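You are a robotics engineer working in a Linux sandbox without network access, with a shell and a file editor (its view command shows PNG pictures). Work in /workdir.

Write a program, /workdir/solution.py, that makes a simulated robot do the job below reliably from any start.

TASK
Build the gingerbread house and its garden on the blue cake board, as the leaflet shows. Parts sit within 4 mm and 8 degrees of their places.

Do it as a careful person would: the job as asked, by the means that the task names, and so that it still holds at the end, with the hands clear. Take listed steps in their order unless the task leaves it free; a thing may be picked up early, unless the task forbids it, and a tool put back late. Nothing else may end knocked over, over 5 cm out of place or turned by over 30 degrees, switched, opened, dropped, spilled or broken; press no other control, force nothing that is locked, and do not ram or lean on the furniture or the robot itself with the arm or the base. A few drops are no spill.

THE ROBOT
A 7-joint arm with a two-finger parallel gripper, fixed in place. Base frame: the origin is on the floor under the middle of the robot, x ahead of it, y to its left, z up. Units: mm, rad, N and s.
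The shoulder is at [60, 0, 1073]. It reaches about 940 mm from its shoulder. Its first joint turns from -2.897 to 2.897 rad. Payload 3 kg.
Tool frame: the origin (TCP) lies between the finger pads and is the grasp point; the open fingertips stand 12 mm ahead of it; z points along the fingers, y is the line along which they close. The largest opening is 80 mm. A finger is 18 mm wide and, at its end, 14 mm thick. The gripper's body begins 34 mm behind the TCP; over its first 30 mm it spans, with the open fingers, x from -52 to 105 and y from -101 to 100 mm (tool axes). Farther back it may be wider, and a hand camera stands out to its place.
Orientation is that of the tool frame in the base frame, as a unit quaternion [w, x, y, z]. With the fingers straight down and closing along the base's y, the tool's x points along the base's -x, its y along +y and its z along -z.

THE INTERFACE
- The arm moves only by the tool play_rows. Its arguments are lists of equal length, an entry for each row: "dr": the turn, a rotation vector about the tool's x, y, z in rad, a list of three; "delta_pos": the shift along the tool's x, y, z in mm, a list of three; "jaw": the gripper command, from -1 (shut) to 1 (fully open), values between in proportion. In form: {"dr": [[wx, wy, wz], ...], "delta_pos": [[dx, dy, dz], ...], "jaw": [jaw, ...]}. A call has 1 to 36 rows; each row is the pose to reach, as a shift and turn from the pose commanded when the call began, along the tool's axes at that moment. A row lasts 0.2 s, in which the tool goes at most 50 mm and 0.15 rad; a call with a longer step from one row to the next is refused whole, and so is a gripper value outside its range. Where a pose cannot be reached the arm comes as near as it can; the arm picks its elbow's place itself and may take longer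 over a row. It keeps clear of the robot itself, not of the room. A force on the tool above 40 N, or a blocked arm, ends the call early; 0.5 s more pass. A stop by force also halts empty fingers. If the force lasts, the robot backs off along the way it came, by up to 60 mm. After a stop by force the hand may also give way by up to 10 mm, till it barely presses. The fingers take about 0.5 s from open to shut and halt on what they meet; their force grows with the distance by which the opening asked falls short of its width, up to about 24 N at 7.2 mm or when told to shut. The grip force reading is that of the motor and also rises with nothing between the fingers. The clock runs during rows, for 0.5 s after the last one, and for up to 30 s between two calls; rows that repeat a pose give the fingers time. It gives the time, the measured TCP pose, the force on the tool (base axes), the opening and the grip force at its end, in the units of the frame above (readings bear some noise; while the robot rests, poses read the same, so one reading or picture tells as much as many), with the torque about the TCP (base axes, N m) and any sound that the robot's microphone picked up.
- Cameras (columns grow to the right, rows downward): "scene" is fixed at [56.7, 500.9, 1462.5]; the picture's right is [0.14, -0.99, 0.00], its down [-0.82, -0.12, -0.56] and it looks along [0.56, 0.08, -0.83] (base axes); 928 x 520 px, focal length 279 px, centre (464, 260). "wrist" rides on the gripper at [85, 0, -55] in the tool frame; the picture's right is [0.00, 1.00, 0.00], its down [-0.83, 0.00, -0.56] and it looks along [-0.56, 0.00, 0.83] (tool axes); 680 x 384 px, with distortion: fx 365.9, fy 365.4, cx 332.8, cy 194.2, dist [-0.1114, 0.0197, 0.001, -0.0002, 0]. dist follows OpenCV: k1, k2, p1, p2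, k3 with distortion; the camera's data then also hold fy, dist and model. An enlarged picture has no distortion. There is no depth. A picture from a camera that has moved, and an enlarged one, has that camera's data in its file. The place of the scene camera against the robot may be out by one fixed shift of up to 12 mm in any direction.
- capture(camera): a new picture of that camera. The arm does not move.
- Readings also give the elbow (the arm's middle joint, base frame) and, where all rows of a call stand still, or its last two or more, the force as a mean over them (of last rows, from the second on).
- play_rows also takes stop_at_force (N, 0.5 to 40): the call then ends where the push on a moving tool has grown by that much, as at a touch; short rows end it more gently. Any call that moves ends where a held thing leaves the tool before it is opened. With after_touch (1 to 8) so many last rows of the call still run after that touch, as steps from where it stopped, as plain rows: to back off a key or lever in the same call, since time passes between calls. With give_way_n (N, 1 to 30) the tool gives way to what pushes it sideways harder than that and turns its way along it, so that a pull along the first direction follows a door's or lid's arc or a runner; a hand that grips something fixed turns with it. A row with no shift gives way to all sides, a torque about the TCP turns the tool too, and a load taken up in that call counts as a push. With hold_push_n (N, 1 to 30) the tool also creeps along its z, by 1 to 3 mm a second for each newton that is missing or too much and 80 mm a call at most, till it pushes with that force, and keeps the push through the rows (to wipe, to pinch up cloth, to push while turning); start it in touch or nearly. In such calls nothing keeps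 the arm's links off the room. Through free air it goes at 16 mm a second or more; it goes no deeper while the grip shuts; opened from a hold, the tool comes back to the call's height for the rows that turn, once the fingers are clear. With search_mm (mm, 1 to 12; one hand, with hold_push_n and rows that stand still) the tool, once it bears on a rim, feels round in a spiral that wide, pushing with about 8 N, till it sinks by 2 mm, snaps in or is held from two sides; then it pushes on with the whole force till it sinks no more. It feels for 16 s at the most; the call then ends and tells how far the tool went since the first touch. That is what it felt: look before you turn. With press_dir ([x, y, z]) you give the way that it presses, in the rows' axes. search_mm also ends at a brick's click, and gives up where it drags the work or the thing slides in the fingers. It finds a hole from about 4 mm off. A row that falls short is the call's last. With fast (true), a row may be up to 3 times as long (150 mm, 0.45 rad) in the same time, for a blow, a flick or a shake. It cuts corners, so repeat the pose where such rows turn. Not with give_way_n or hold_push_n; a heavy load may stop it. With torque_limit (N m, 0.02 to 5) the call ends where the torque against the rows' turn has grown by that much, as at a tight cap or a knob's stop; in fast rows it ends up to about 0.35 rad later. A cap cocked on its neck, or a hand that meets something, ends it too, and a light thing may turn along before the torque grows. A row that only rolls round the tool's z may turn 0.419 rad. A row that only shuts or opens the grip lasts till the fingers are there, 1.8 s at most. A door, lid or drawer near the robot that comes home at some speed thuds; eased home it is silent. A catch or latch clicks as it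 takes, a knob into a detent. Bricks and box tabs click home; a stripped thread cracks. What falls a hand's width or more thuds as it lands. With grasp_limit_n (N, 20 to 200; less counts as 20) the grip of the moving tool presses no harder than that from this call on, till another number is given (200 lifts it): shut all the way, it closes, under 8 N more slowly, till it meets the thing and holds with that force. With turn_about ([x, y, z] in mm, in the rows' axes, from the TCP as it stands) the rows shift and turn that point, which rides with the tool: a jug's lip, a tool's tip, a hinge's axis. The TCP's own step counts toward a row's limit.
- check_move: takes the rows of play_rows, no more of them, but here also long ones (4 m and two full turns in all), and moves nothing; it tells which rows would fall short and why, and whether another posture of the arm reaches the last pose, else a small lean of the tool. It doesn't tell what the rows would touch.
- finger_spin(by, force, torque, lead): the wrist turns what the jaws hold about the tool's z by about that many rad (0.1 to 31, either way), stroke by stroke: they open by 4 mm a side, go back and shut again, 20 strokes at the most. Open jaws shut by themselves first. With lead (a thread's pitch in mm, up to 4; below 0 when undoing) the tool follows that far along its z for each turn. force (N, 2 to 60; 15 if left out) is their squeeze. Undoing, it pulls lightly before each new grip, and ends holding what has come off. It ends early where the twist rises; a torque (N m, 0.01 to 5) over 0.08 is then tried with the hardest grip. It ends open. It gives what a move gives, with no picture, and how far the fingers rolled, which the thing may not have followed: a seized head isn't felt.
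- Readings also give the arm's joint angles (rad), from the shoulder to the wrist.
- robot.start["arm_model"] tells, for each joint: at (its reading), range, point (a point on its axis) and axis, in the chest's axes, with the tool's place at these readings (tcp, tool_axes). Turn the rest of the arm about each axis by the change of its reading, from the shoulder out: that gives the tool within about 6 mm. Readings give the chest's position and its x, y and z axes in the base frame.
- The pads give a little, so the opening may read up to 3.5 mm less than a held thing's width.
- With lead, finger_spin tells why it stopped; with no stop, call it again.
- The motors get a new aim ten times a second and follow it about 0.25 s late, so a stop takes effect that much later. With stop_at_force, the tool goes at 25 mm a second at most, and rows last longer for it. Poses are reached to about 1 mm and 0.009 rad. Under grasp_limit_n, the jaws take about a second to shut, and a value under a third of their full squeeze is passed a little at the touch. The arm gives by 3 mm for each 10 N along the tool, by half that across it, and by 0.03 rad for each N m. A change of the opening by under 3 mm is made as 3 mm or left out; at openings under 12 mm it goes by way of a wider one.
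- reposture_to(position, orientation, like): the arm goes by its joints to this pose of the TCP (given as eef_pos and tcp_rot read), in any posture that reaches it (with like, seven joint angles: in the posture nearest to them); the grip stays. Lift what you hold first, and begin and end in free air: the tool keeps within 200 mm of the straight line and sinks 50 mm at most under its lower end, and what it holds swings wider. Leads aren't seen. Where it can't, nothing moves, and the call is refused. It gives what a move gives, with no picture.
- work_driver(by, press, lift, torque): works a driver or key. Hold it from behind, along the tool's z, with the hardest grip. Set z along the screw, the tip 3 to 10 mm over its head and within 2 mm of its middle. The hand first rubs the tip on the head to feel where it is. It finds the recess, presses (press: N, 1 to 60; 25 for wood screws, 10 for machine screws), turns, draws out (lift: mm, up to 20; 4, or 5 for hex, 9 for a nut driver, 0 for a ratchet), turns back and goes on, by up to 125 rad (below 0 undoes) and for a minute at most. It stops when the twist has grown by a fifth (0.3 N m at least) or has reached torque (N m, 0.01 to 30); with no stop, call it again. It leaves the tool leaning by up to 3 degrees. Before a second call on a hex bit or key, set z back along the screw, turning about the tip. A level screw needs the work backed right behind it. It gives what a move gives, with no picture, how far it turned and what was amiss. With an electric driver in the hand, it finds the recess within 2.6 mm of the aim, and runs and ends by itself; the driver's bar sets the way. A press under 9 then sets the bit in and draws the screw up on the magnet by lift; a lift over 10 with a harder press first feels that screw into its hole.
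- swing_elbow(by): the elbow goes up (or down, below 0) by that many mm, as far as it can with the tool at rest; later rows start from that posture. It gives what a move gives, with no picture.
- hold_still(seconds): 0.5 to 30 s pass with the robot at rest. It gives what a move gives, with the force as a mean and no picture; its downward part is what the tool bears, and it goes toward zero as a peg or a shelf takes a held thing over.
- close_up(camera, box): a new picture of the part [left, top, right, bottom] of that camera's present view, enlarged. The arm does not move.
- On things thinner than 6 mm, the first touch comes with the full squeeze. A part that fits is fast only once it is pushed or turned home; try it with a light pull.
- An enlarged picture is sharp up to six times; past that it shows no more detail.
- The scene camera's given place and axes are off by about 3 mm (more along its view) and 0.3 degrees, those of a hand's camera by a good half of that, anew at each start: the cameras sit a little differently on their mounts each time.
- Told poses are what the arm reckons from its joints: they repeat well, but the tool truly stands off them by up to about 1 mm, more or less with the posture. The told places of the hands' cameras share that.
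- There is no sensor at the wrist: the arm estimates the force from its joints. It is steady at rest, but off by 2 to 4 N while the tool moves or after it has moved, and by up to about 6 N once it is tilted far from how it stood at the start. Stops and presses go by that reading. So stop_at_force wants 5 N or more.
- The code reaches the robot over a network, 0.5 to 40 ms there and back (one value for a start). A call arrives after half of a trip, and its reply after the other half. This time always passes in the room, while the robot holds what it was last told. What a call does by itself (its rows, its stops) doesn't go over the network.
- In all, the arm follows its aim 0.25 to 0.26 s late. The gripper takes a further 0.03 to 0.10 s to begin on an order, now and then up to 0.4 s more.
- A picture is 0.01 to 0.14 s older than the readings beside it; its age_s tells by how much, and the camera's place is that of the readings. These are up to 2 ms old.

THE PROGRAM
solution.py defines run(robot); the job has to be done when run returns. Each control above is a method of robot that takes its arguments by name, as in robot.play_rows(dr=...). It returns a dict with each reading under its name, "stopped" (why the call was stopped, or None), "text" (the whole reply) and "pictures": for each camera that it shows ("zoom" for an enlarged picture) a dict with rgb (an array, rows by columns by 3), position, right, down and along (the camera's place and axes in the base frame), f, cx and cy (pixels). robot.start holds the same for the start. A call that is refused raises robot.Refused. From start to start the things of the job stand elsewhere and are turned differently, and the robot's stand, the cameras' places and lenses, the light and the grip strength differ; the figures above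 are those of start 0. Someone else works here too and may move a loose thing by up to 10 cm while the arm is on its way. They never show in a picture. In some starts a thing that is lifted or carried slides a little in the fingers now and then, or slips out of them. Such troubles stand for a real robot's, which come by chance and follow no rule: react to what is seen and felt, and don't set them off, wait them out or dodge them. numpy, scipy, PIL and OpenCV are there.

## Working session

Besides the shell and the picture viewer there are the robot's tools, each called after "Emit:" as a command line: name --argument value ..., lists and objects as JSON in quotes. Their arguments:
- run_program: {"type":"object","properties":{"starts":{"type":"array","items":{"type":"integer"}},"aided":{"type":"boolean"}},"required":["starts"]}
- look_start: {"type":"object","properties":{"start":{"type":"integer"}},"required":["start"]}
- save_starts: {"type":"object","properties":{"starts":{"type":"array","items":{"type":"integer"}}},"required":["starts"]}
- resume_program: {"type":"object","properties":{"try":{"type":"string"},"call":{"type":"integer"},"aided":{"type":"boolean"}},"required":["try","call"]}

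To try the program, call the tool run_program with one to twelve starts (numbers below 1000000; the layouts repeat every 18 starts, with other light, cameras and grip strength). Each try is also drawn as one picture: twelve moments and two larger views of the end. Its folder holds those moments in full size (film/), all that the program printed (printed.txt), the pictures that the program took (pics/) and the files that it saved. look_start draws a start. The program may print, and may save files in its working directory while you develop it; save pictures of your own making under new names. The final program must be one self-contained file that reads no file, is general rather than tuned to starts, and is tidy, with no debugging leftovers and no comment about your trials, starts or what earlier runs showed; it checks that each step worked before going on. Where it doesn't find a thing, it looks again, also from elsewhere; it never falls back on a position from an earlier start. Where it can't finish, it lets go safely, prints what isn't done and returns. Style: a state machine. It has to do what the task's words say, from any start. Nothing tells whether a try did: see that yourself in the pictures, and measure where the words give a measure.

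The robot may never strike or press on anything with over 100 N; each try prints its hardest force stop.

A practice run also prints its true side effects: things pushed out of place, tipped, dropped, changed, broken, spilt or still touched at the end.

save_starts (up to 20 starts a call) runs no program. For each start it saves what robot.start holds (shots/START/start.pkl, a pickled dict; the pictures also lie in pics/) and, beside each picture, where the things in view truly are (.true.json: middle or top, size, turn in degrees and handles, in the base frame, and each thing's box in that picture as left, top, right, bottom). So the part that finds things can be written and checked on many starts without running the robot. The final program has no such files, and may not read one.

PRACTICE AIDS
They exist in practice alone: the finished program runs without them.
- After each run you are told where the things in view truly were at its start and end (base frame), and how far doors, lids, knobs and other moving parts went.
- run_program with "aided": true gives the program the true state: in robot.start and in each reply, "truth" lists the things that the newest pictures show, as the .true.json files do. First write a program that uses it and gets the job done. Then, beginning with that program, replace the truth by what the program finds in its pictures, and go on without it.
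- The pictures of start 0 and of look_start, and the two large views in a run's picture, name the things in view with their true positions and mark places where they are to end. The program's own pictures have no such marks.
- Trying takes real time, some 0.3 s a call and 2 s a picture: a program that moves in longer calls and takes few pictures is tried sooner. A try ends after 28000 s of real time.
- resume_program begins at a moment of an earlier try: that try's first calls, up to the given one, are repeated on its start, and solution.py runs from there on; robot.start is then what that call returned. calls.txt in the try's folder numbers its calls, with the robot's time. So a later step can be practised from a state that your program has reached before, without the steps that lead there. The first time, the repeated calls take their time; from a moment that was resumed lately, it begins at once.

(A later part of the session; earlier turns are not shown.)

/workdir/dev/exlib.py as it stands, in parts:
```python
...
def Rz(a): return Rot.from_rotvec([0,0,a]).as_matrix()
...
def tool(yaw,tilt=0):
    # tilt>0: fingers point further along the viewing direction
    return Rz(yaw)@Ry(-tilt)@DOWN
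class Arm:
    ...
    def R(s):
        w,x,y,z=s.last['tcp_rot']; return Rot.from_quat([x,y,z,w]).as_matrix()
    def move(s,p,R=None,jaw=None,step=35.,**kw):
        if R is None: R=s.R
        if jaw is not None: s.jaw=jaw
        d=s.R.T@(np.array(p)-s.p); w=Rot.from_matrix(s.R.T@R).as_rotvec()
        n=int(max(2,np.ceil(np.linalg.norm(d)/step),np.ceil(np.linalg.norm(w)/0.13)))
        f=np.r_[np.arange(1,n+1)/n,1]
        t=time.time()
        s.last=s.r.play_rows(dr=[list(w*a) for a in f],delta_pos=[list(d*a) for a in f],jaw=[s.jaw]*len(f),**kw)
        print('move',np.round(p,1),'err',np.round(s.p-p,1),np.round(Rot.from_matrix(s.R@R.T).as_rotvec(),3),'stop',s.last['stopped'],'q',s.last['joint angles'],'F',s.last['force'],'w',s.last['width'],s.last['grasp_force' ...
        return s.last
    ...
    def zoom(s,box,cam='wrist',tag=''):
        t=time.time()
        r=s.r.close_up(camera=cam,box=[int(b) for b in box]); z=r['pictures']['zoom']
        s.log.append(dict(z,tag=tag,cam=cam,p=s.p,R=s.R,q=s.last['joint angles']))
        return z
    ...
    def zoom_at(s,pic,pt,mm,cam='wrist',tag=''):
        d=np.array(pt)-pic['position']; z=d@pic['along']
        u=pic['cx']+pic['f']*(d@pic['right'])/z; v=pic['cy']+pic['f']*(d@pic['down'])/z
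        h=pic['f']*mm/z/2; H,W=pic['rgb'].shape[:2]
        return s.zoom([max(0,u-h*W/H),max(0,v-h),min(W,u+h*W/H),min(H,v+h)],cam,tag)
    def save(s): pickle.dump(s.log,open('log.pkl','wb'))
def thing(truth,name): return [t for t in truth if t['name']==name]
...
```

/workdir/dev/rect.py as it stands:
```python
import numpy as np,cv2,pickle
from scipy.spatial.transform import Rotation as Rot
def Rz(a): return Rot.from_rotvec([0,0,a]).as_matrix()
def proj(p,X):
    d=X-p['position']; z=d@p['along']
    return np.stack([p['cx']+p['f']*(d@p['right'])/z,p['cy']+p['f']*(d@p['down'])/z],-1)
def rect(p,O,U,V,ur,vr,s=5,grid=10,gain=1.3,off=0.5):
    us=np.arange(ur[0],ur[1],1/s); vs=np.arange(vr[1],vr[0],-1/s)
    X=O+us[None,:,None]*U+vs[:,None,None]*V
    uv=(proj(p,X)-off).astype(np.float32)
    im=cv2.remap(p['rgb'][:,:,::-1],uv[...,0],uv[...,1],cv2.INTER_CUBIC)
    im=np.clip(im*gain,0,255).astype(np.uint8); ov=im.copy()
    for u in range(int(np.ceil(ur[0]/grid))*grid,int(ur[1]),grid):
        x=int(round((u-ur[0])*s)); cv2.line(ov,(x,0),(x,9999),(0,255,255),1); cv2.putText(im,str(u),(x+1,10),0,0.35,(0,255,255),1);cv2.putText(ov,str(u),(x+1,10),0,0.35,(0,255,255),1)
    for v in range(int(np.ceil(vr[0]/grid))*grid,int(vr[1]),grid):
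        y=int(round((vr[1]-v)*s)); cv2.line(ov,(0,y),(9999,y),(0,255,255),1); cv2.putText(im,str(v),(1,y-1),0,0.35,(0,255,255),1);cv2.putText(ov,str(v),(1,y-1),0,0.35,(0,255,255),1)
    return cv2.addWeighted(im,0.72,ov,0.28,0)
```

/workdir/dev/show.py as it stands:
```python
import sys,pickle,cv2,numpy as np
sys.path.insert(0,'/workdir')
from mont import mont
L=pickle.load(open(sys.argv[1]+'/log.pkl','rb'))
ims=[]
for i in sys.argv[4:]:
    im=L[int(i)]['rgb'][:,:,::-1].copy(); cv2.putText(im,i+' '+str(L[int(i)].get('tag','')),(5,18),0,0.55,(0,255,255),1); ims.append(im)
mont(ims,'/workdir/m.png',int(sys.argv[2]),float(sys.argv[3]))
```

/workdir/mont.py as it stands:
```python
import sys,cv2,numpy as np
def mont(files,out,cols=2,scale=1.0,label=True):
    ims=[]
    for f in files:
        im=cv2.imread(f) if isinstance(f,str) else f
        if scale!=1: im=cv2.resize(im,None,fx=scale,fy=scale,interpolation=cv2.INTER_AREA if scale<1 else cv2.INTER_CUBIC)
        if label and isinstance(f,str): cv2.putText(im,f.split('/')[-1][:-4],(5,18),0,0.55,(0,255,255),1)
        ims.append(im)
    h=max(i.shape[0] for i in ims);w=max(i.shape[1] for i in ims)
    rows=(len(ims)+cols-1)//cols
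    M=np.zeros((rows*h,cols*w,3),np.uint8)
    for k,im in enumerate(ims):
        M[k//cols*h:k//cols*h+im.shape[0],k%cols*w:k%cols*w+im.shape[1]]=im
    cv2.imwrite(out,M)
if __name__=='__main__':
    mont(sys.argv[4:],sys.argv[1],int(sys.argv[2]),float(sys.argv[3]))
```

View /workdir/m.png

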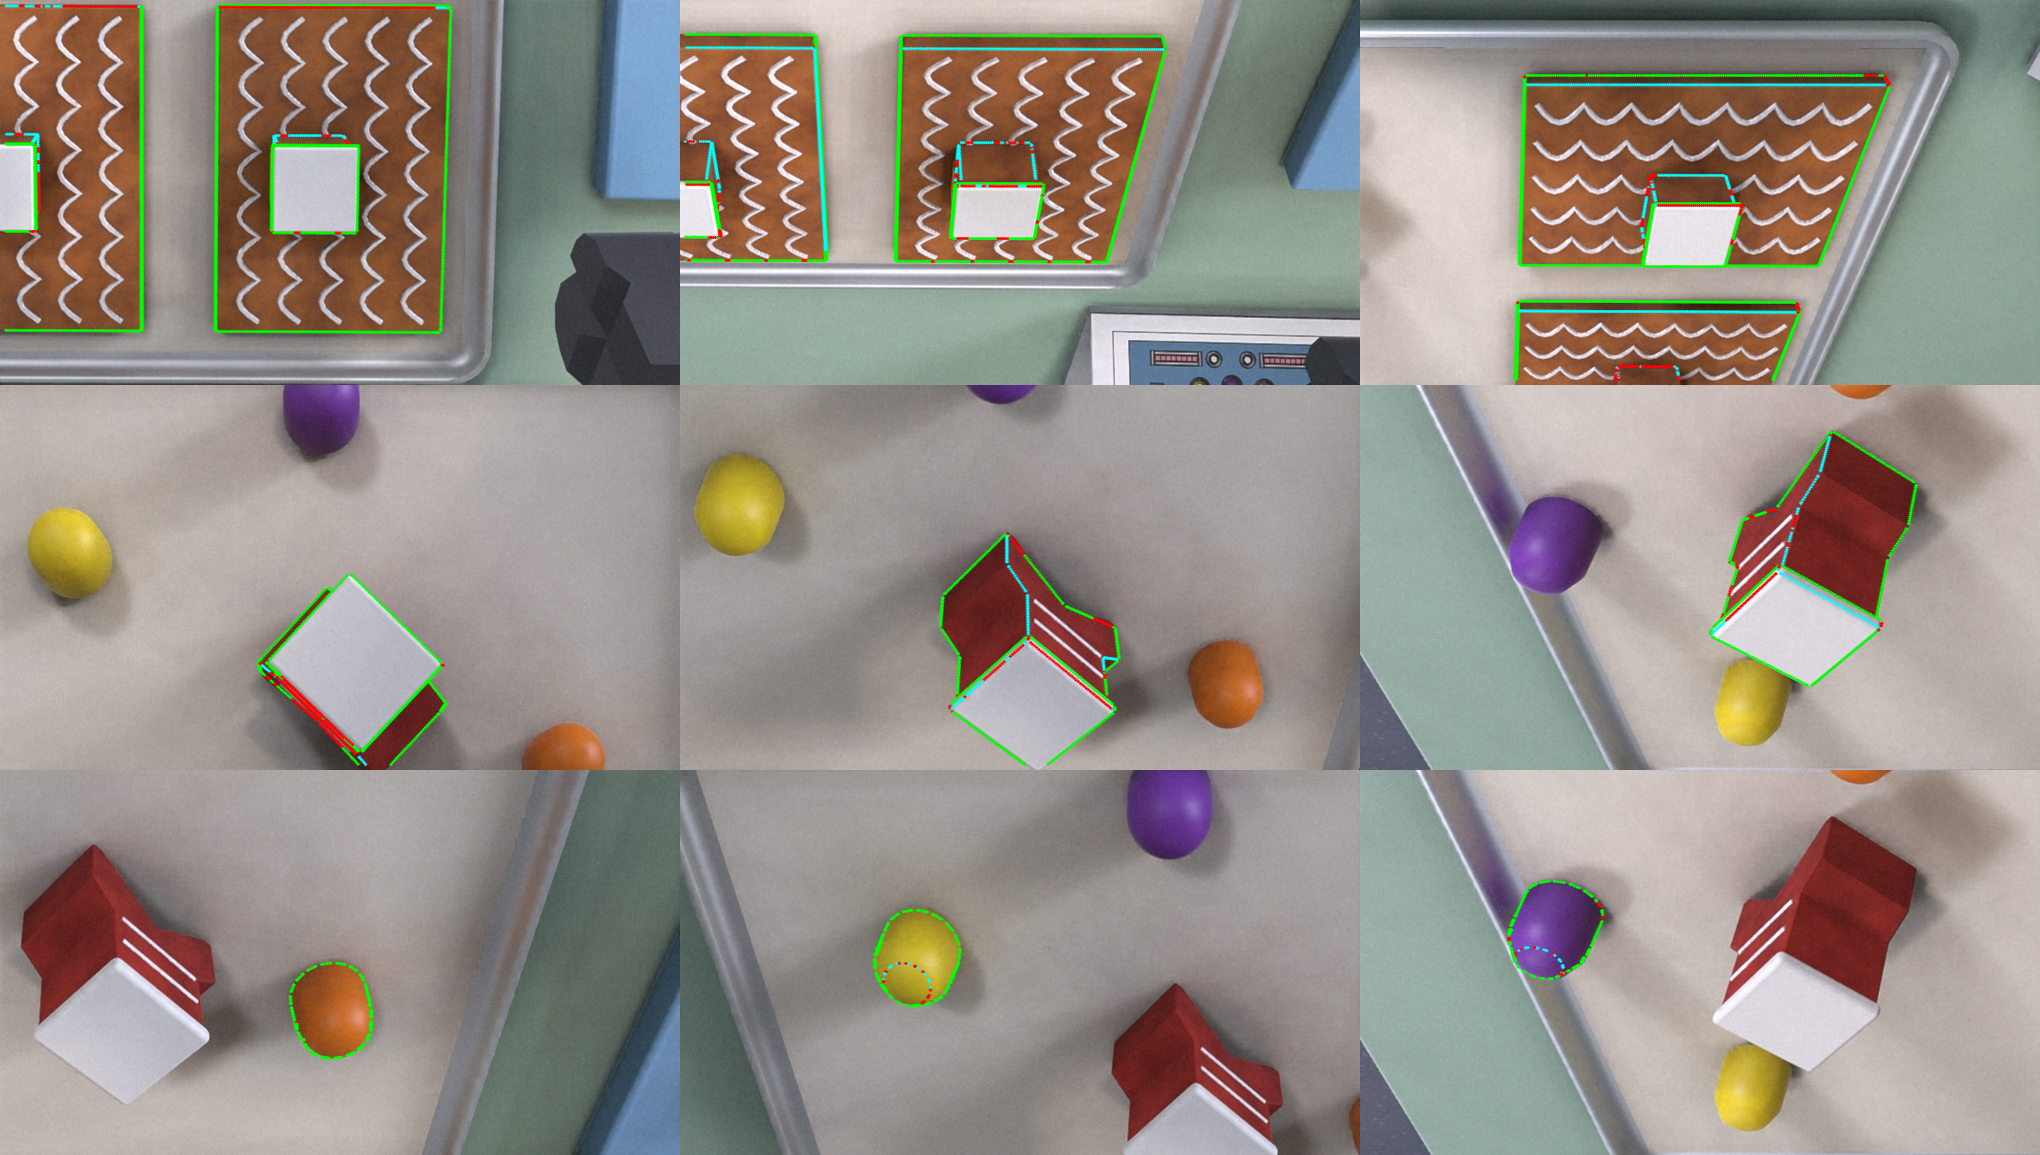

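```bash
cd /workdir; cat > dev/ex3.py <<'E'
def run(robot):
    a=Arm(robot); sc=robot.start['pictures']['scene']
    b=thing(robot.start['truth'],'cake board')[0]
    P=np.array([420,330,1150.])
    d=P-sc['position']; az=np.arctan2(d[1],d[0]); print(az,d)
    for k,yaw in enumerate((az+np.pi/2,az+np.pi,az+1.5*np.pi)):
        yaw=(yaw+1.5)%(2*np.pi)-1.5
        a.move(P,tool(yaw),jaw=1 if k!=2 else -0.5)
        a.zoom_at(sc,P+[0,0,60],330,'scene','hand')
        a.zoom_at(sc,P+[0,0,15],130,'scene','fingers')
    for j in (-1,-0.5,0,1):
        a.move(P,jaw=j); a.move(P,jaw=j)
        a.zoom([0,0,680,384],tag='w%.1f'%a.last['width'])
        a.zoom([333-160,204,333+160,384],tag='w%.1f'%a.last['width'])
    a.save()
E
cat dev/exlib.py dev/ex3.py > solution.py
```

```text
(no output)
```

Emit:
run_program --starts '[3]' --aided true

```text
start 3: the program ran to its end; ended at 20 s after 25 calls; force stops 0; side effects: none; picture: runs/005_start3/film.png
truly, at the start (base frame, mm): cake board middle [477.0, 347.0, 754.0], turned -44.0 degrees; gingerbread gable middle [325.0, 592.0, 802.0], turned -44.0 degrees; gingerbread wall middle [233.0, 607.0, 779.0], turned -44.0 degrees; gingerbread roof middle [706.0, 198.0, 757.0], turned -50.0 degrees; dark tree biscuit middle [142.0, 548.0, 785.0], turned -44.0 degrees; pale tree biscuit middle [179.0, 586.0, 789.0], turned -44.0 degrees; fence wafer middle [105.0, 510.0, 767.0], turned -44.0 degrees; candy stick middle [263.0, 431.0, 778.0], turned -44.0 degrees; gingerbread gable middle [333.0, 658.0, 802.0], turned -44.0 degrees; gingerbread wall middle [314.0, 529.0, 779.0], turned -44.0 degrees; gingerbread roof middle [777.0, 114.0, 757.0], turned -50.0 degrees; dark tree biscuit middle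 [207.0, 485.0, 785.0], turned -44.0 degrees; pale tree biscuit middle [244.0, 523.0, 789.0], turned -44.0 degrees; fence wafer middle [170.0, 447.0, 767.0], turned -44.0 degrees; candy stick middle [300.0, 469.0, 778.0], turned -44.0 degrees; chocolate door middle [226.0, 393.0, 773.0], turned -44.0 degrees
truly, at the end (base frame, mm): cake board middle [477.0, 347.0, 754.0], turned -44.0 degrees; gingerbread gable middle [325.0, 592.0, 802.0], turned -44.0 degrees; gingerbread wall middle [233.0, 607.0, 779.0], turned -44.0 degrees; gingerbread roof middle [706.0, 198.0, 757.0], turned -50.0 degrees; dark tree biscuit middle [142.0, 548.0, 785.0], turned -44.0 degrees; pale tree biscuit middle [179.0, 586.0, 789.0], turned -44.0 degrees; fence wafer middle [105.0, 510.0, 767.0], turned -44.0 degrees; candy stick middle [263.0, 431.0, 778.0], turned -44.0 degrees; gingerbread gable middle [333.0, 658.0, 802.0], turned -44.0 degrees; gingerbread wall middle [314.0, 529.0, 779.0], turned -44.0 degrees; gingerbread roof middle [777.0, 114.0, 757.0], turned -50.0 degrees; dark tree biscuit middle [207.0, 485.0, 785.0], turned -44.0 degrees; pale tree biscuit middle [244.0, 523.0, 789.0], turned -44.0 degrees; fence wafer middle [170.0, 447.0, 767.0], turned -44.0 degrees; candy stick middle [300.0, 469.0, 778.0], turned -44.0 degrees; chocolate door middle [226.0, 393.0, 773.0], turned -44.0 degrees
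-1.492119584068736 [  25.  -317.1 -151.8]
move [ 420.  330. 1150.] err [ 0.1  0.1 -0.1] [-0.002 -0.    -0.001] stop None q [1.063, -0.236, -0.293, 2.115, -0.072, 1.253, 0.721] F [-2.5, -1.0, -0.3] w 79.9 0.1 t 3.1 pics [] real 2.2
move [ 420.  330. 1150.] err [-0.3  0.3 -0.5] [-0.     0.003  0.003] stop None q [1.227, -0.25, -0.442, 2.114, -0.11, 1.257, -0.82] F [-1.4, -1.2, -0.7] w 79.9 0.1 t 6.5 pics [] real 2.2
move [ 420.  330. 1150.] err [0.3 0.  0.3] [ 0.002 -0.002 -0.003] stop None q [1.408, -0.278, -0.602, 2.114, -0.164, 1.262, -2.344] F [-0.8, -0.8, -0.3] w 20.3 0.1 t 9.9 pics [] real 2.0
move [ 420.  330. 1150.] err [0.3 0.  0.4] [0. 0. 0.] stop None q [1.407, -0.278, -0.602, 2.114, -0.164, 1.262, -2.344] F [-0.8, -1.0, -0.5] w 0.0 18.1 t 11.3 pics [] real 0.7
move [ 420.  330. 1150.] err [ 0.5  0.2 -0.8] [0. 0. 0.] stop None q [1.407, -0.278, -0.602, 2.115, -0.164, 1.258, -2.344] F [-0.2, -1.1, -0.5] w 0.0 17.8 t 12.4 pics [] real 0.6
move [ 420.  330. 1150.] err [-0.4 -0.4  0. ] [0. 0. 0.] stop None q [1.407, -0.281, -0.6, 2.117, -0.166, 1.262, -2.342] F [-1.4, -0.8, -0.6] w 20.0 0.0 t 13.8 pics [] real 0.7
move [ 420.  330. 1150.] err [-0.4 -0.4  0. ] [0. 0. 0.] stop None q [1.407, -0.281, -0.6, 2.117, -0.166, 1.262, -2.342] F [-1.5, -0.8, -0.6] w 20.0 0.0 t 14.9 pics [] real 0.6
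move [ 420.  330. 1150.] err [0.5 0.  0. ] [0. 0. 0.] stop None q [1.407, -0.278, -0.6, 2.114, -0.164, 1.26, -2.344] F [-0.8, -0.6, -0.7] w 40.0 0.1 t 16.3 pics [] real 0.8
move [ 420.  330. 1150.] err [0.  1.  0.1] [0. 0. 0.] stop None q [1.407, -0.278, -0.6, 2.114, -0.162, 1.26, -2.342] F [-0.6, -0.8, -0.6] w 40.0 0.0 t 17.4 pics [] real 0.7
move [ 420.  330. 1150.] err [-0.4 -0.5  0. ] [0. 0. 0.] stop None q [1.405, -0.281, -0.599, 2.117, -0.166, 1.262, -2.342] F [-1.4, -0.8, -0.4] w 79.9 0.0 t 18.8 pics [] real 0.8
move [ 420.  330. 1150.] err [0.5 0.1 0.1] [0. 0. 0.] stop None q [1.407, -0.278, -0.6, 2.114, -0.164, 1.262, -2.344] F [-1.1, -0.6, 0.4] w 79.9 0.0 t 19.9 pics [] real 0.7
```

```bash
cd /workdir; python3 dev/show.py runs/005_start3 3 0.73 0 2 4 1 3 5 7 9 11
```

```text
(no output)
```

View /workdir/m.png

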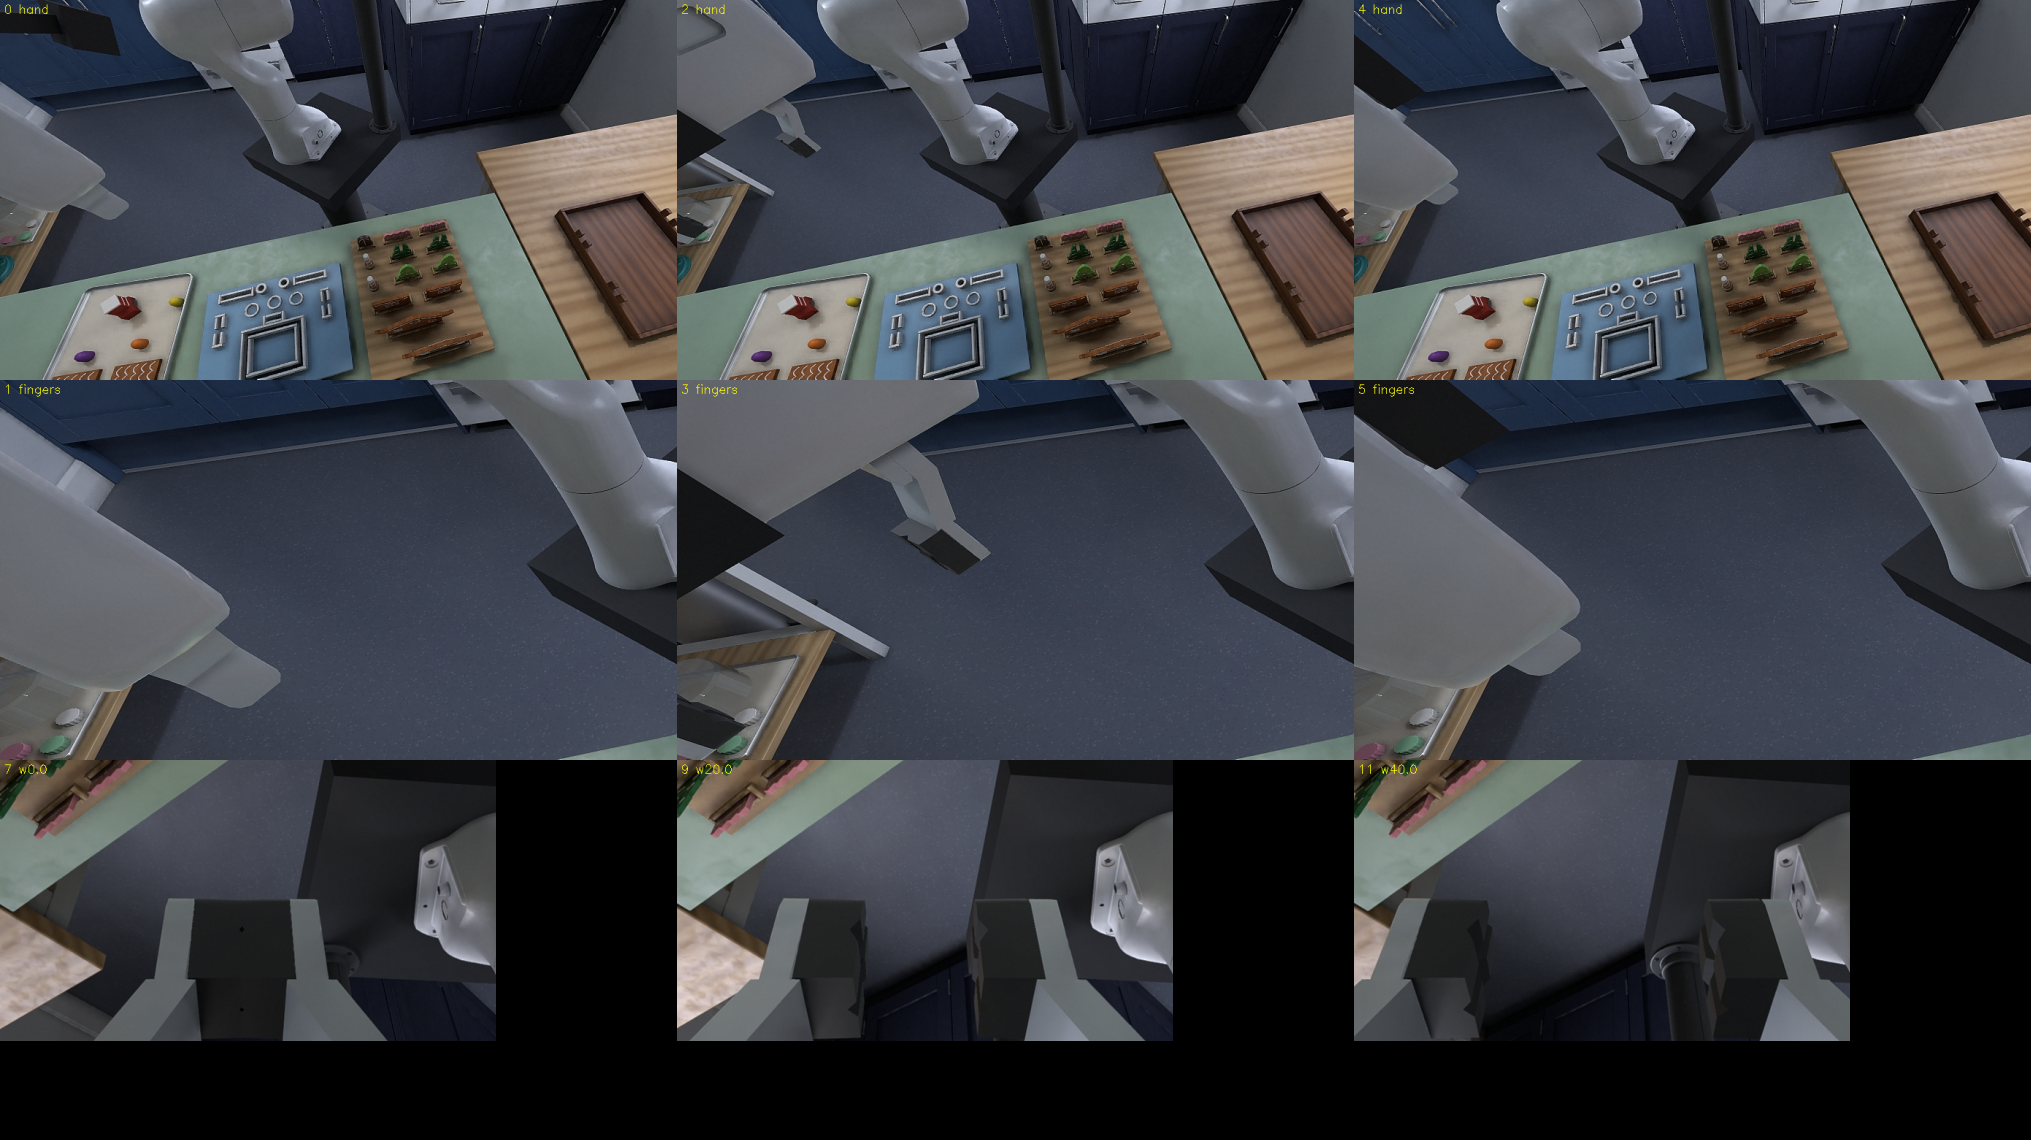

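```bash
cd /workdir; cat > dev/ex3.py <<'E'
def run(robot):
    a=Arm(robot); sc=robot.start['pictures']['scene']
    P=sc['position']+sc['along']*800+sc['down']*40
    r,d,al=sc['right'],sc['down'],sc['along']
    for k,x in enumerate((-r,-al,r)):
        u,_,vt=np.linalg.svd(np.c_[x,np.cross(d,x),d]); R=u@vt
        a.move(P,R,jaw=1 if k!=2 else -0.5)
        a.zoom_at(sc,P-d*80,260,'scene','hand')
        a.zoom_at(sc,P-d*20,170,'scene','fingers')
    a.save()
E
sed -i "s/^            print('move'.*//; s/        print('move',np.round(p,1)/        if VERB: print('move',np.round(p,1)/; s/^def Rz/VERB=0\ndef Rz/" dev/exlib.py
cat dev/exlib.py dev/ex3.py > solution.py
```

```text
(no output)
```

Emit:
run_program --starts '[5]' --aided true

```text
start 5: the program ran to its end; ended at 10 s after 9 calls; force stops 0; side effects: none; picture: runs/006_start5/film.png
truly, at the start (base frame, mm): cake board middle [506.0, 340.0, 754.0], turned -39.0 degrees; gingerbread gable middle [330.0, 578.0, 802.0], turned -45.0 degrees; gingerbread wall middle [239.0, 594.0, 779.0], turned -45.0 degrees; gingerbread roof middle [710.0, 194.0, 757.0], turned -48.0 degrees; dark tree biscuit middle [147.0, 536.0, 785.0], turned -45.0 degrees; pale tree biscuit middle [185.0, 573.0, 789.0], turned -45.0 degrees; fence wafer middle [110.0, 499.0, 767.0], turned -45.0 degrees; candy stick middle [266.0, 417.0, 778.0], turned -45.0 degrees; gingerbread gable middle [339.0, 643.0, 802.0], turned -45.0 degrees; gingerbread wall middle [318.0, 515.0, 779.0], turned -45.0 degrees; gingerbread roof middle [783.0, 112.0, 757.0], turned -48.0 degrees; dark tree biscuit middle [211.0, 472.0, 785.0], turned -45.0 degrees; pale tree biscuit middle [248.0, 510.0, 789.0], turned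 -45.0 degrees; fence wafer middle [173.0, 435.0, 767.0], turned -45.0 degrees; candy stick middle [303.0, 455.0, 778.0], turned -45.0 degrees; chocolate door middle [228.0, 380.0, 773.0], turned -45.0 degrees
truly, at the end (base frame, mm): cake board middle [506.0, 340.0, 754.0], turned -39.0 degrees; gingerbread gable middle [330.0, 578.0, 802.0], turned -45.0 degrees; gingerbread wall middle [239.0, 594.0, 779.0], turned -45.0 degrees; gingerbread roof middle [710.0, 194.0, 757.0], turned -48.0 degrees; dark tree biscuit middle [147.0, 536.0, 785.0], turned -45.0 degrees; pale tree biscuit middle [185.0, 573.0, 789.0], turned -45.0 degrees; fence wafer middle [110.0, 499.0, 767.0], turned -45.0 degrees; candy stick middle [266.0, 417.0, 778.0], turned -45.0 degrees; gingerbread gable middle [339.0, 643.0, 802.0], turned -45.0 degrees; gingerbread wall middle [318.0, 515.0, 779.0], turned -45.0 degrees; gingerbread roof middle [783.0, 112.0, 757.0], turned -48.0 degrees; dark tree biscuit middle [211.0, 472.0, 785.0], turned -45.0 degrees; pale tree biscuit middle [248.0, 510.0, 789.0], turned -45.0 degrees; fence wafer middle [173.0, 435.0, 767.0], turned -45.0 degrees; candy stick middle [303.0, 455.0, 778.0], turned -45.0 degrees; chocolate door middle [228.0, 380.0, 773.0], turned -45.0 degrees
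```

```bash
cd /workdir; cat > /tmp/a.py <<'E'
import sys; sys.path[:0]=['/workdir','/workdir/dev']
from rect import *; from mont import mont
L=pickle.load(open('runs/006_start5/log.pkl','rb'))
o=[]
for i,ax in ((0,0),(2,1),(4,0)):
    p=L[i]; R=p['R']; o.append(rect(p,p['p'],R[:,ax],-R[:,2],(-125,125),(-35,200),2.7,20,gain=1.6))
for i,ax in ((1,0),(3,1),(5,0)):
    p=L[i]; R=p['R']; o.append(rect(p,p['p'],R[:,ax],-R[:,2],(-65,110) if ax==0 else (-105,70),(-30,90),3.85,10,gain=1.6))
a=np.hstack(o[:3]);b=np.hstack(o[3:]); mont([a,b],'m.png',1)
E
python3 /tmp/a.py
```

```text
(no output)
```

View /workdir/m.png

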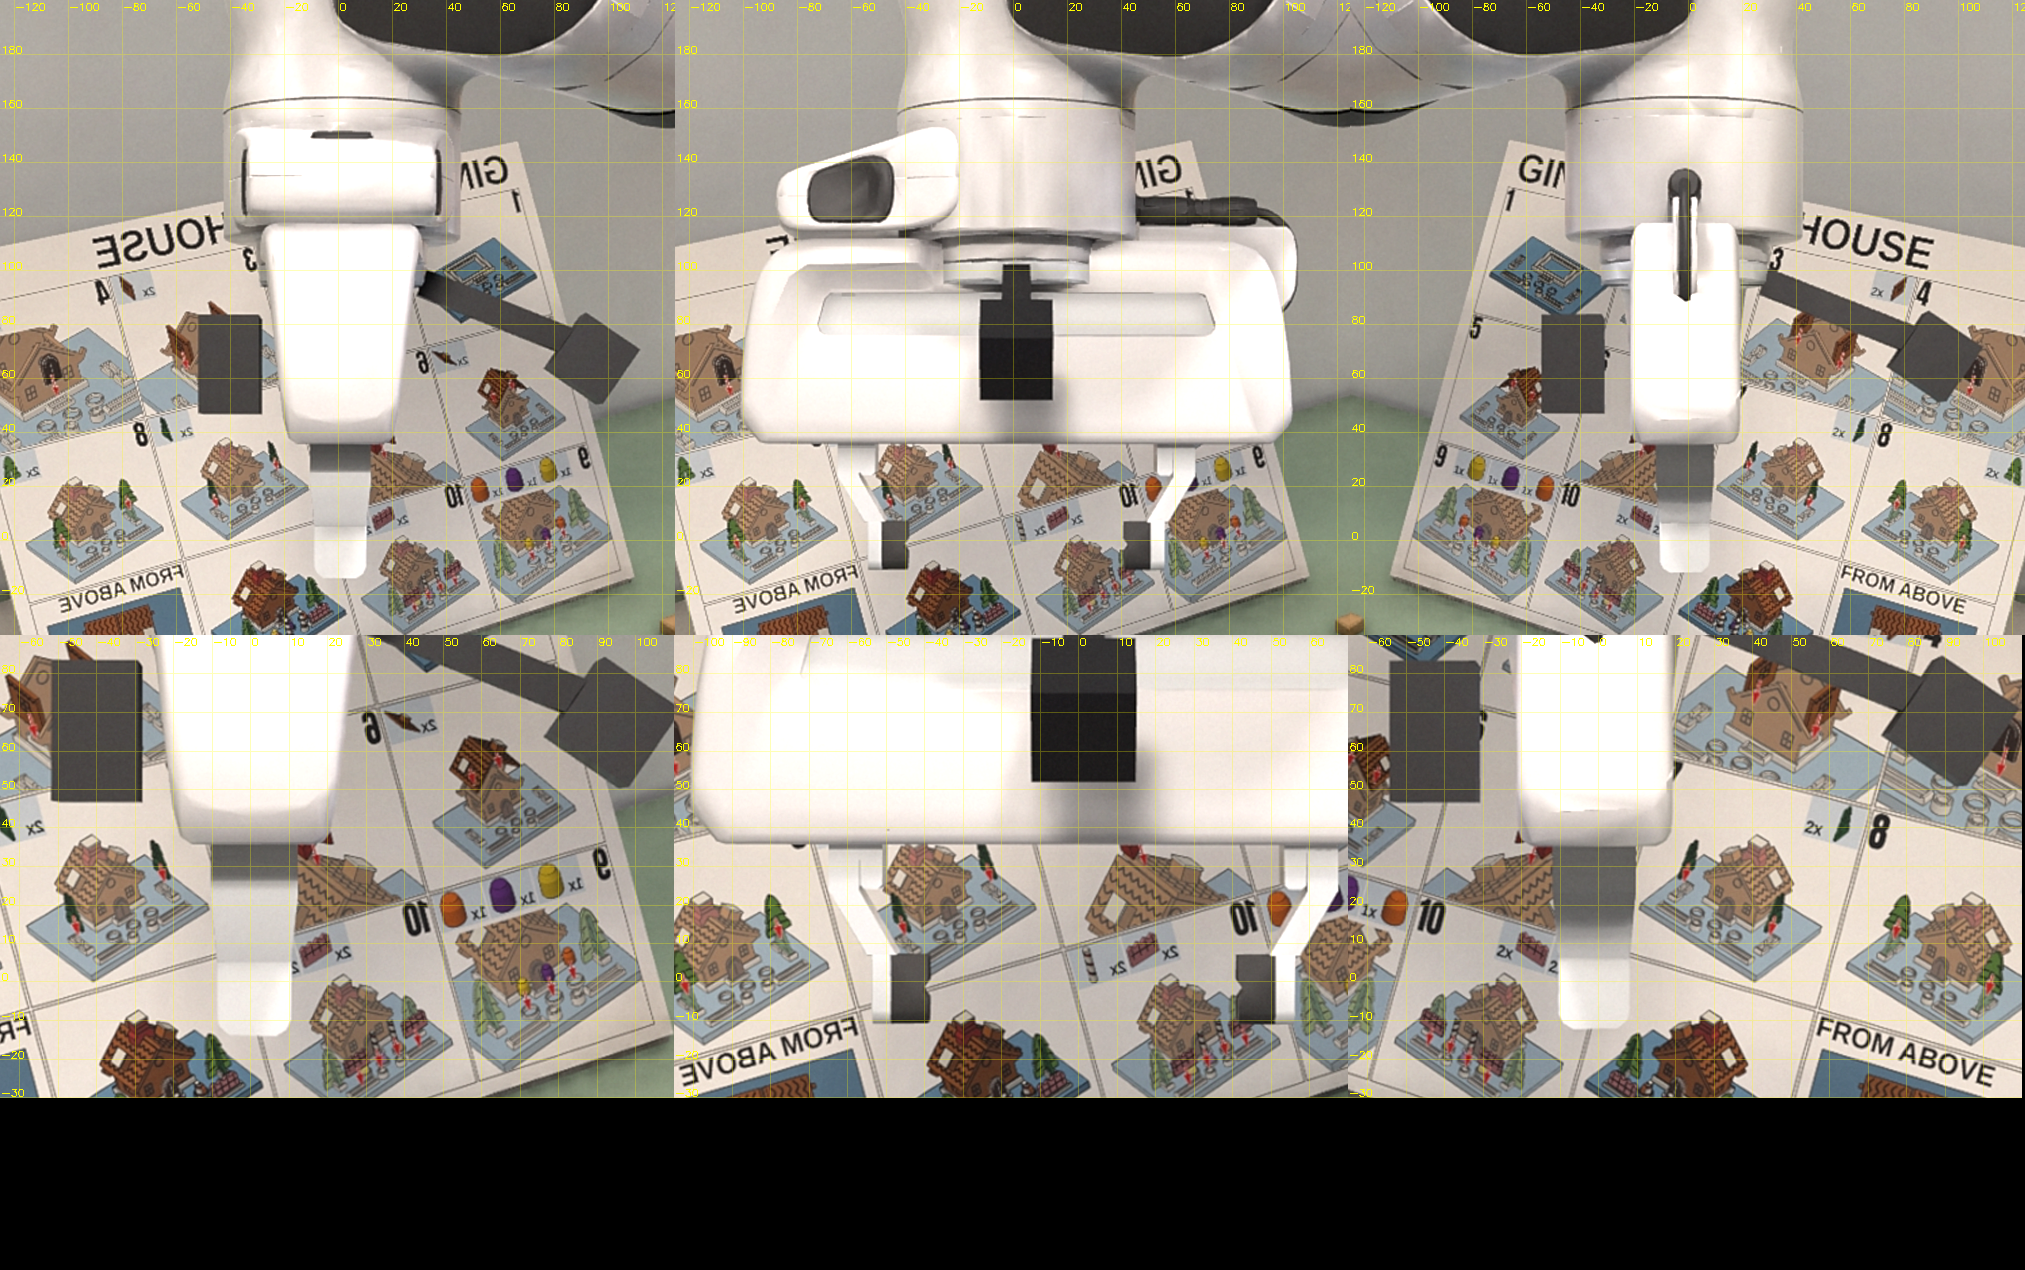

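```bash
cd /workdir; cat > dev/ex4.py <<'E'
def run(robot):
    a=Arm(robot)
    RR=Rz(np.radians(-49.16)); O=np.array([143.47,470.63,750]); ry=np.radians(-49.16)
    a.move([300,450,1000],tool(ry+np.pi/2))
    out=[]
    for k in range(14):
        r=robot.play_rows(dr=[[0,0,0]],delta_pos=[[0.3 if k<8 else -0.3,0,0]],jaw=[1]); out.append(np.round(a.R.T@(np.array(r['eef_pos'])-a.p),1).tolist())
    print(out); a.last=r
    c=robot.check_move(dr=[[0,0,0],[0,0,3.],[0,0,0]],delta_pos=[[0,0,50],[0,0,50],[-500,0,0]],jaw=[1,1,1]); print({k:v for k,v in c.items() if k not in('truth',)})
    c=robot.check_move(dr=[[0,0,0]],delta_pos=[[0,0,50]],jaw=[1]); print(c['text'])
    def test(p,R,op,up,tag):
        p=np.array(p)-R[:,2]*3
        a.move([p[0],p[1],960],R,jaw=op/40-1); a.move(p+[0,0,40],R); a.move(p,R,step=10)
        a.last=robot.play_rows(dr=[[0,0,0]]*3,delta_pos=[[0,0,0]]*3,jaw=[-1]*3); a.jaw=-1
        print(tag,a.last['width'],a.last['grasp_force'],a.last['force'],np.round(a.p-p,1),a.last['stopped'])
        a.move(p+[0,0,up],R,step=15); print('  up',a.last['width'],a.last['force'],a.last['stopped'])
        a.zoom([0,0,680,384],tag=tag)
        a.move(p+[0,0,15],R,step=15); a.move(p+[0,0,-4],R,step=4,stop_at_force=6)
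        print('  down',a.last['force'],np.round(a.p-p,1),a.last['stopped'],a.last['time_s'])
        a.move(a.p,jaw=op/40-1); a.move([p[0],p[1],960],R)
    test(O+RR@[-68,212,84],tool(ry+np.pi),25,60,'gable')
    test(O+RR@[-78+15,106,52],tool(ry+np.pi),22,40,'pale')
    test(O+RR@[0,0,28],tool(ry+np.pi/2,0.5),44,40,'door')
    test(O+RR@[0,53,46],tool(ry+np.pi/2),26,40,'stick')
    a.move([400,300,1000],tool(0))
    test([573.15,141.99,744+32],tool(np.radians(-86.09+90)),45,40,'chimney')
    test([545.12,193.93,744+14],tool(np.radians(4)),34,40,'gum')
    test(np.array([645.2,282.11,744])+Rz(np.radians(-42.85))@[8.3,0,18],tool(np.radians(-42.85)),45,40,'roof')
    a.save()
E
cat dev/exlib.py dev/ex4.py > solution.py
```

```text
(no output)
```

Emit:
run_program --starts '[4]' --aided true

```text
start 4: the program ran to its end; ended at 115 s after 88 calls; force stops 0; side effects: house chimney broken; picture: runs/007_start4/film.png
truly, at the start (base frame, mm): cake board middle [397.0, 374.0, 754.0], turned -44.0 degrees; gingerbread gable middle [260.0, 662.0, 802.0], turned -49.0 degrees; gingerbread wall middle [170.0, 685.0, 779.0], turned -49.0 degrees; gingerbread roof middle [647.0, 283.0, 757.0], turned -43.0 degrees; dark tree biscuit middle [74.0, 634.0, 785.0], turned -49.0 degrees; pale tree biscuit middle [114.0, 668.0, 789.0], turned -49.0 degrees; fence wafer middle [34.0, 599.0, 767.0], turned -49.0 degrees; candy stick middle [185.0, 507.0, 778.0], turned -49.0 degrees; gingerbread gable middle [274.0, 727.0, 802.0], turned -49.0 degrees; gingerbread wall middle [244.0, 600.0, 779.0], turned -49.0 degrees; gingerbread roof middle [727.0, 208.0, 757.0], turned -43.0 degrees; dark tree biscuit middle [133.0, 566.0, 785.0], turned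 -49.0 degrees; pale tree biscuit middle [173.0, 600.0, 789.0], turned -49.0 degrees; fence wafer middle [93.0, 531.0, 767.0], turned -49.0 degrees; candy stick middle [225.0, 541.0, 778.0], turned -49.0 degrees; chocolate door middle [144.0, 472.0, 773.0], turned -49.0 degrees
truly, at the end (base frame, mm): cake board middle [397.0, 374.0, 754.0], turned -44.0 degrees; gingerbread gable middle [259.0, 661.0, 802.0], turned -49.0 degrees; gingerbread wall middle [170.0, 684.0, 779.0], turned -49.0 degrees; gingerbread roof middle [646.0, 283.0, 757.0], turned -43.0 degrees; dark tree biscuit middle [74.0, 633.0, 785.0], turned -49.0 degrees; pale tree biscuit middle [114.0, 668.0, 789.0], turned -49.0 degrees; fence wafer middle [34.0, 598.0, 767.0], turned -49.0 degrees; candy stick middle [184.0, 506.0, 778.0], turned -49.0 degrees; gingerbread gable middle [273.0, 727.0, 802.0], turned -49.0 degrees; gingerbread wall middle [243.0, 600.0, 779.0], turned -49.0 degrees; gingerbread roof middle [727.0, 208.0, 757.0], turned -43.0 degrees; dark tree biscuit middle [133.0, 565.0, 785.0], turned -49.0 degrees; pale tree biscuit middle [172.0, 600.0, 789.0], turned -49.0 degrees; fence wafer middle [93.0, 530.0, 767.0], turned -49.0 degrees; candy stick middle [224.0, 541.0, 778.0], turned -49.0 degrees; chocolate door middle [145.0, 471.0, 773.0], turned -49.0 degrees
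[[0.0, -0.4, 0.0], [1.2, -0.6, -0.3], [1.2, -0.6, -0.3], [1.2, -0.6, -0.3], [2.1, -0.8, -0.2], [2.0, -0.8, -0.2], [2.1, -0.7, -0.2], [2.8, -0.8, -0.5], [2.5, -1.0, -0.8], [2.5, -1.0, -0.8], [1.5, -0.8, -0.8], [1.6, -0.8, -0.8], [1.6, -0.8, -0.8], [0.6, -0.7, -0.9]]
{'stopped': None, 'text': "would fall short: row 2, 3 (row 2: the arm would meet the robot's body; short by 0.0 mm and 0.768 rad; no clear posture reaches the last pose from here)", 'would fall short': "row 2, 3 (row 2: the arm would meet the robot's body; short by 0.0 mm and 0.768 rad; no clear posture reaches the last pose from here)", 'pictures': {}}
every row is in reach
gable 6.5 21.0 [-0.8, -0.5, -1.0] [-0.1 -0.3 -0.2] None
  up 6.5 [-2.3, 0.6, -2.8] None
  down [-1.8, -1.8, 0.2] [0.5 0.3 0. ] stopped in row 6: the force on the tool changed by as much as was asked; the commanded pose now lies on the row's line, as far along as the tool got 25.2
pale 6.0 21.0 [-0.7, -1.2, -1.9] [-0.3 -0.2  0.2] None
  up 6.0 [-0.7, -2.4, -2.7] None
  down [-1.2, -0.6, 0.8] [-0.4  0.5  0. ] stopped in row 6: the force on the tool changed by as much as was asked; the commanded pose now lies on the row's line, as far along as the tool got 38.4
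door 29.0 20.9 [-0.9, -1.3, -0.2] [ 0.1 -0.2 -0. ] None
  up 29.0 [0.0, -1.8, -3.5] None
  down [-2.6, -2.4, 1.8] [0.4 0.2 0.2] stopped in row 6: the force on the tool changed by as much as was asked; the commanded pose now lies on the row's line, as far along as the tool got 54.1
stick 12.0 20.7 [0.0, -0.4, -1.7] [ 0.1  0.1 -0.1] None
  up 12.0 [0.1, 1.0, -2.9] None
  down [-0.5, -1.6, 1.6] [0.3 0.3 0.1] stopped in row 6: the force on the tool changed by as much as was asked; the commanded pose now lies on the row's line, as far along as the tool got 67.4
chimney 0.0 16.5 [-2.5, 0.2, -0.7] [-0.1 -0.5  0.8] None
  up 0.0 [-1.7, 1.0, -1.4] None
  down [-1.4, -0.5, 0.9] [-0.   0.6 -4.2] None 84.2
gum 17.0 21.3 [0.3, -0.8, -0.9] [ 0.3  0.1 -0.2] None
  up 17.0 [-1.5, -0.3, -1.8] None
  down [-1.9, -1.3, 0.4] [ 0.5 -0.4  0.1] stopped in row 6: the force on the tool changed by as much as was asked; the commanded pose now lies on the row's line, as far along as the tool got 97.6
roof 28.0 21.3 [-0.4, -0.1, 0.8] [ 0.3 -0.1  0.3] None
  up 28.0 [-0.7, -0.9, -2.1] None
  down [-0.6, -0.4, 0.7] [0.5 0.8 0.1] stopped in row 6: the force on the tool changed by as much as was asked; the commanded pose now lies on the row's line, as far along as the tool got 111.8
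```

```bash
cd /workdir; head -c 2200 runs/007_start4/printed.txt; python3 dev/show.py runs/007_start4 3 1 0 1 2 3 4 5 6
```

```text
[[0.0, -0.4, 0.0], [1.2, -0.6, -0.3], [1.2, -0.6, -0.3], [1.2, -0.6, -0.3], [2.1, -0.8, -0.2], [2.0, -0.8, -0.2], [2.1, -0.7, -0.2], [2.8, -0.8, -0.5], [2.5, -1.0, -0.8], [2.5, -1.0, -0.8], [1.5, -0.8, -0.8], [1.6, -0.8, -0.8], [1.6, -0.8, -0.8], [0.6, -0.7, -0.9]]
{'stopped': None, 'text': "would fall short: row 2, 3 (row 2: the arm would meet the robot's body; short by 0.0 mm and 0.768 rad; no clear posture reaches the last pose from here)", 'would fall short': "row 2, 3 (row 2: the arm would meet the robot's body; short by 0.0 mm and 0.768 rad; no clear posture reaches the last pose from here)", 'pictures': {}}
every row is in reach
gable 6.5 21.0 [-0.8, -0.5, -1.0] [-0.1 -0.3 -0.2] None
  up 6.5 [-2.3, 0.6, -2.8] None
  down [-1.8, -1.8, 0.2] [0.5 0.3 0. ] stopped in row 6: the force on the tool changed by as much as was asked; the commanded pose now lies on the row's line, as far along as the tool got 25.2
pale 6.0 21.0 [-0.7, -1.2, -1.9] [-0.3 -0.2  0.2] None
  up 6.0 [-0.7, -2.4, -2.7] None
  down [-1.2, -0.6, 0.8] [-0.4  0.5  0. ] stopped in row 6: the force on the tool changed by as much as was asked; the commanded pose now lies on the row's line, as far along as the tool got 38.4
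door 29.0 20.9 [-0.9, -1.3, -0.2] [ 0.1 -0.2 -0. ] None
  up 29.0 [0.0, -1.8, -3.5] None
  down [-2.6, -2.4, 1.8] [0.4 0.2 0.2] stopped in row 6: the force on the tool changed by as much as was asked; the commanded pose now lies on the row's line, as far along as the tool got 54.1
stick 12.0 20.7 [0.0, -0.4, -1.7] [ 0.1  0.1 -0.1] None
  up 12.0 [0.1, 1.0, -2.9] None
  down [-0.5, -1.6, 1.6] [0.3 0.3 0.1] stopped in row 6: the force on the tool changed by as much as was asked; the commanded pose now lies on the row's line, as far along as the tool got 67.4
chimney 0.0 16.5 [-2.5, 0.2, -0.7] [-0.1 -0.5  0.8] None
  up 0.0 [-1.7, 1.0, -1.4] None
  down [-1.4, -0.5, 0.9] [-0.   0.6 -4.2] None 84.2
gum 17.0 21.3 [0.3, -0.8, -0.9] [ 0.3  0.1 -0.2] None
  up 17.0 [-1.5, -0.3, -1.8] None
  down [-1.9, -1.3, 0.4] [ 0.5 -0.4  0.1] stopped in row 6: the force on the tool changed by as much as was asked; the commanded pose now lies on the row's line, as far along as the tool got 97.6
roo
```

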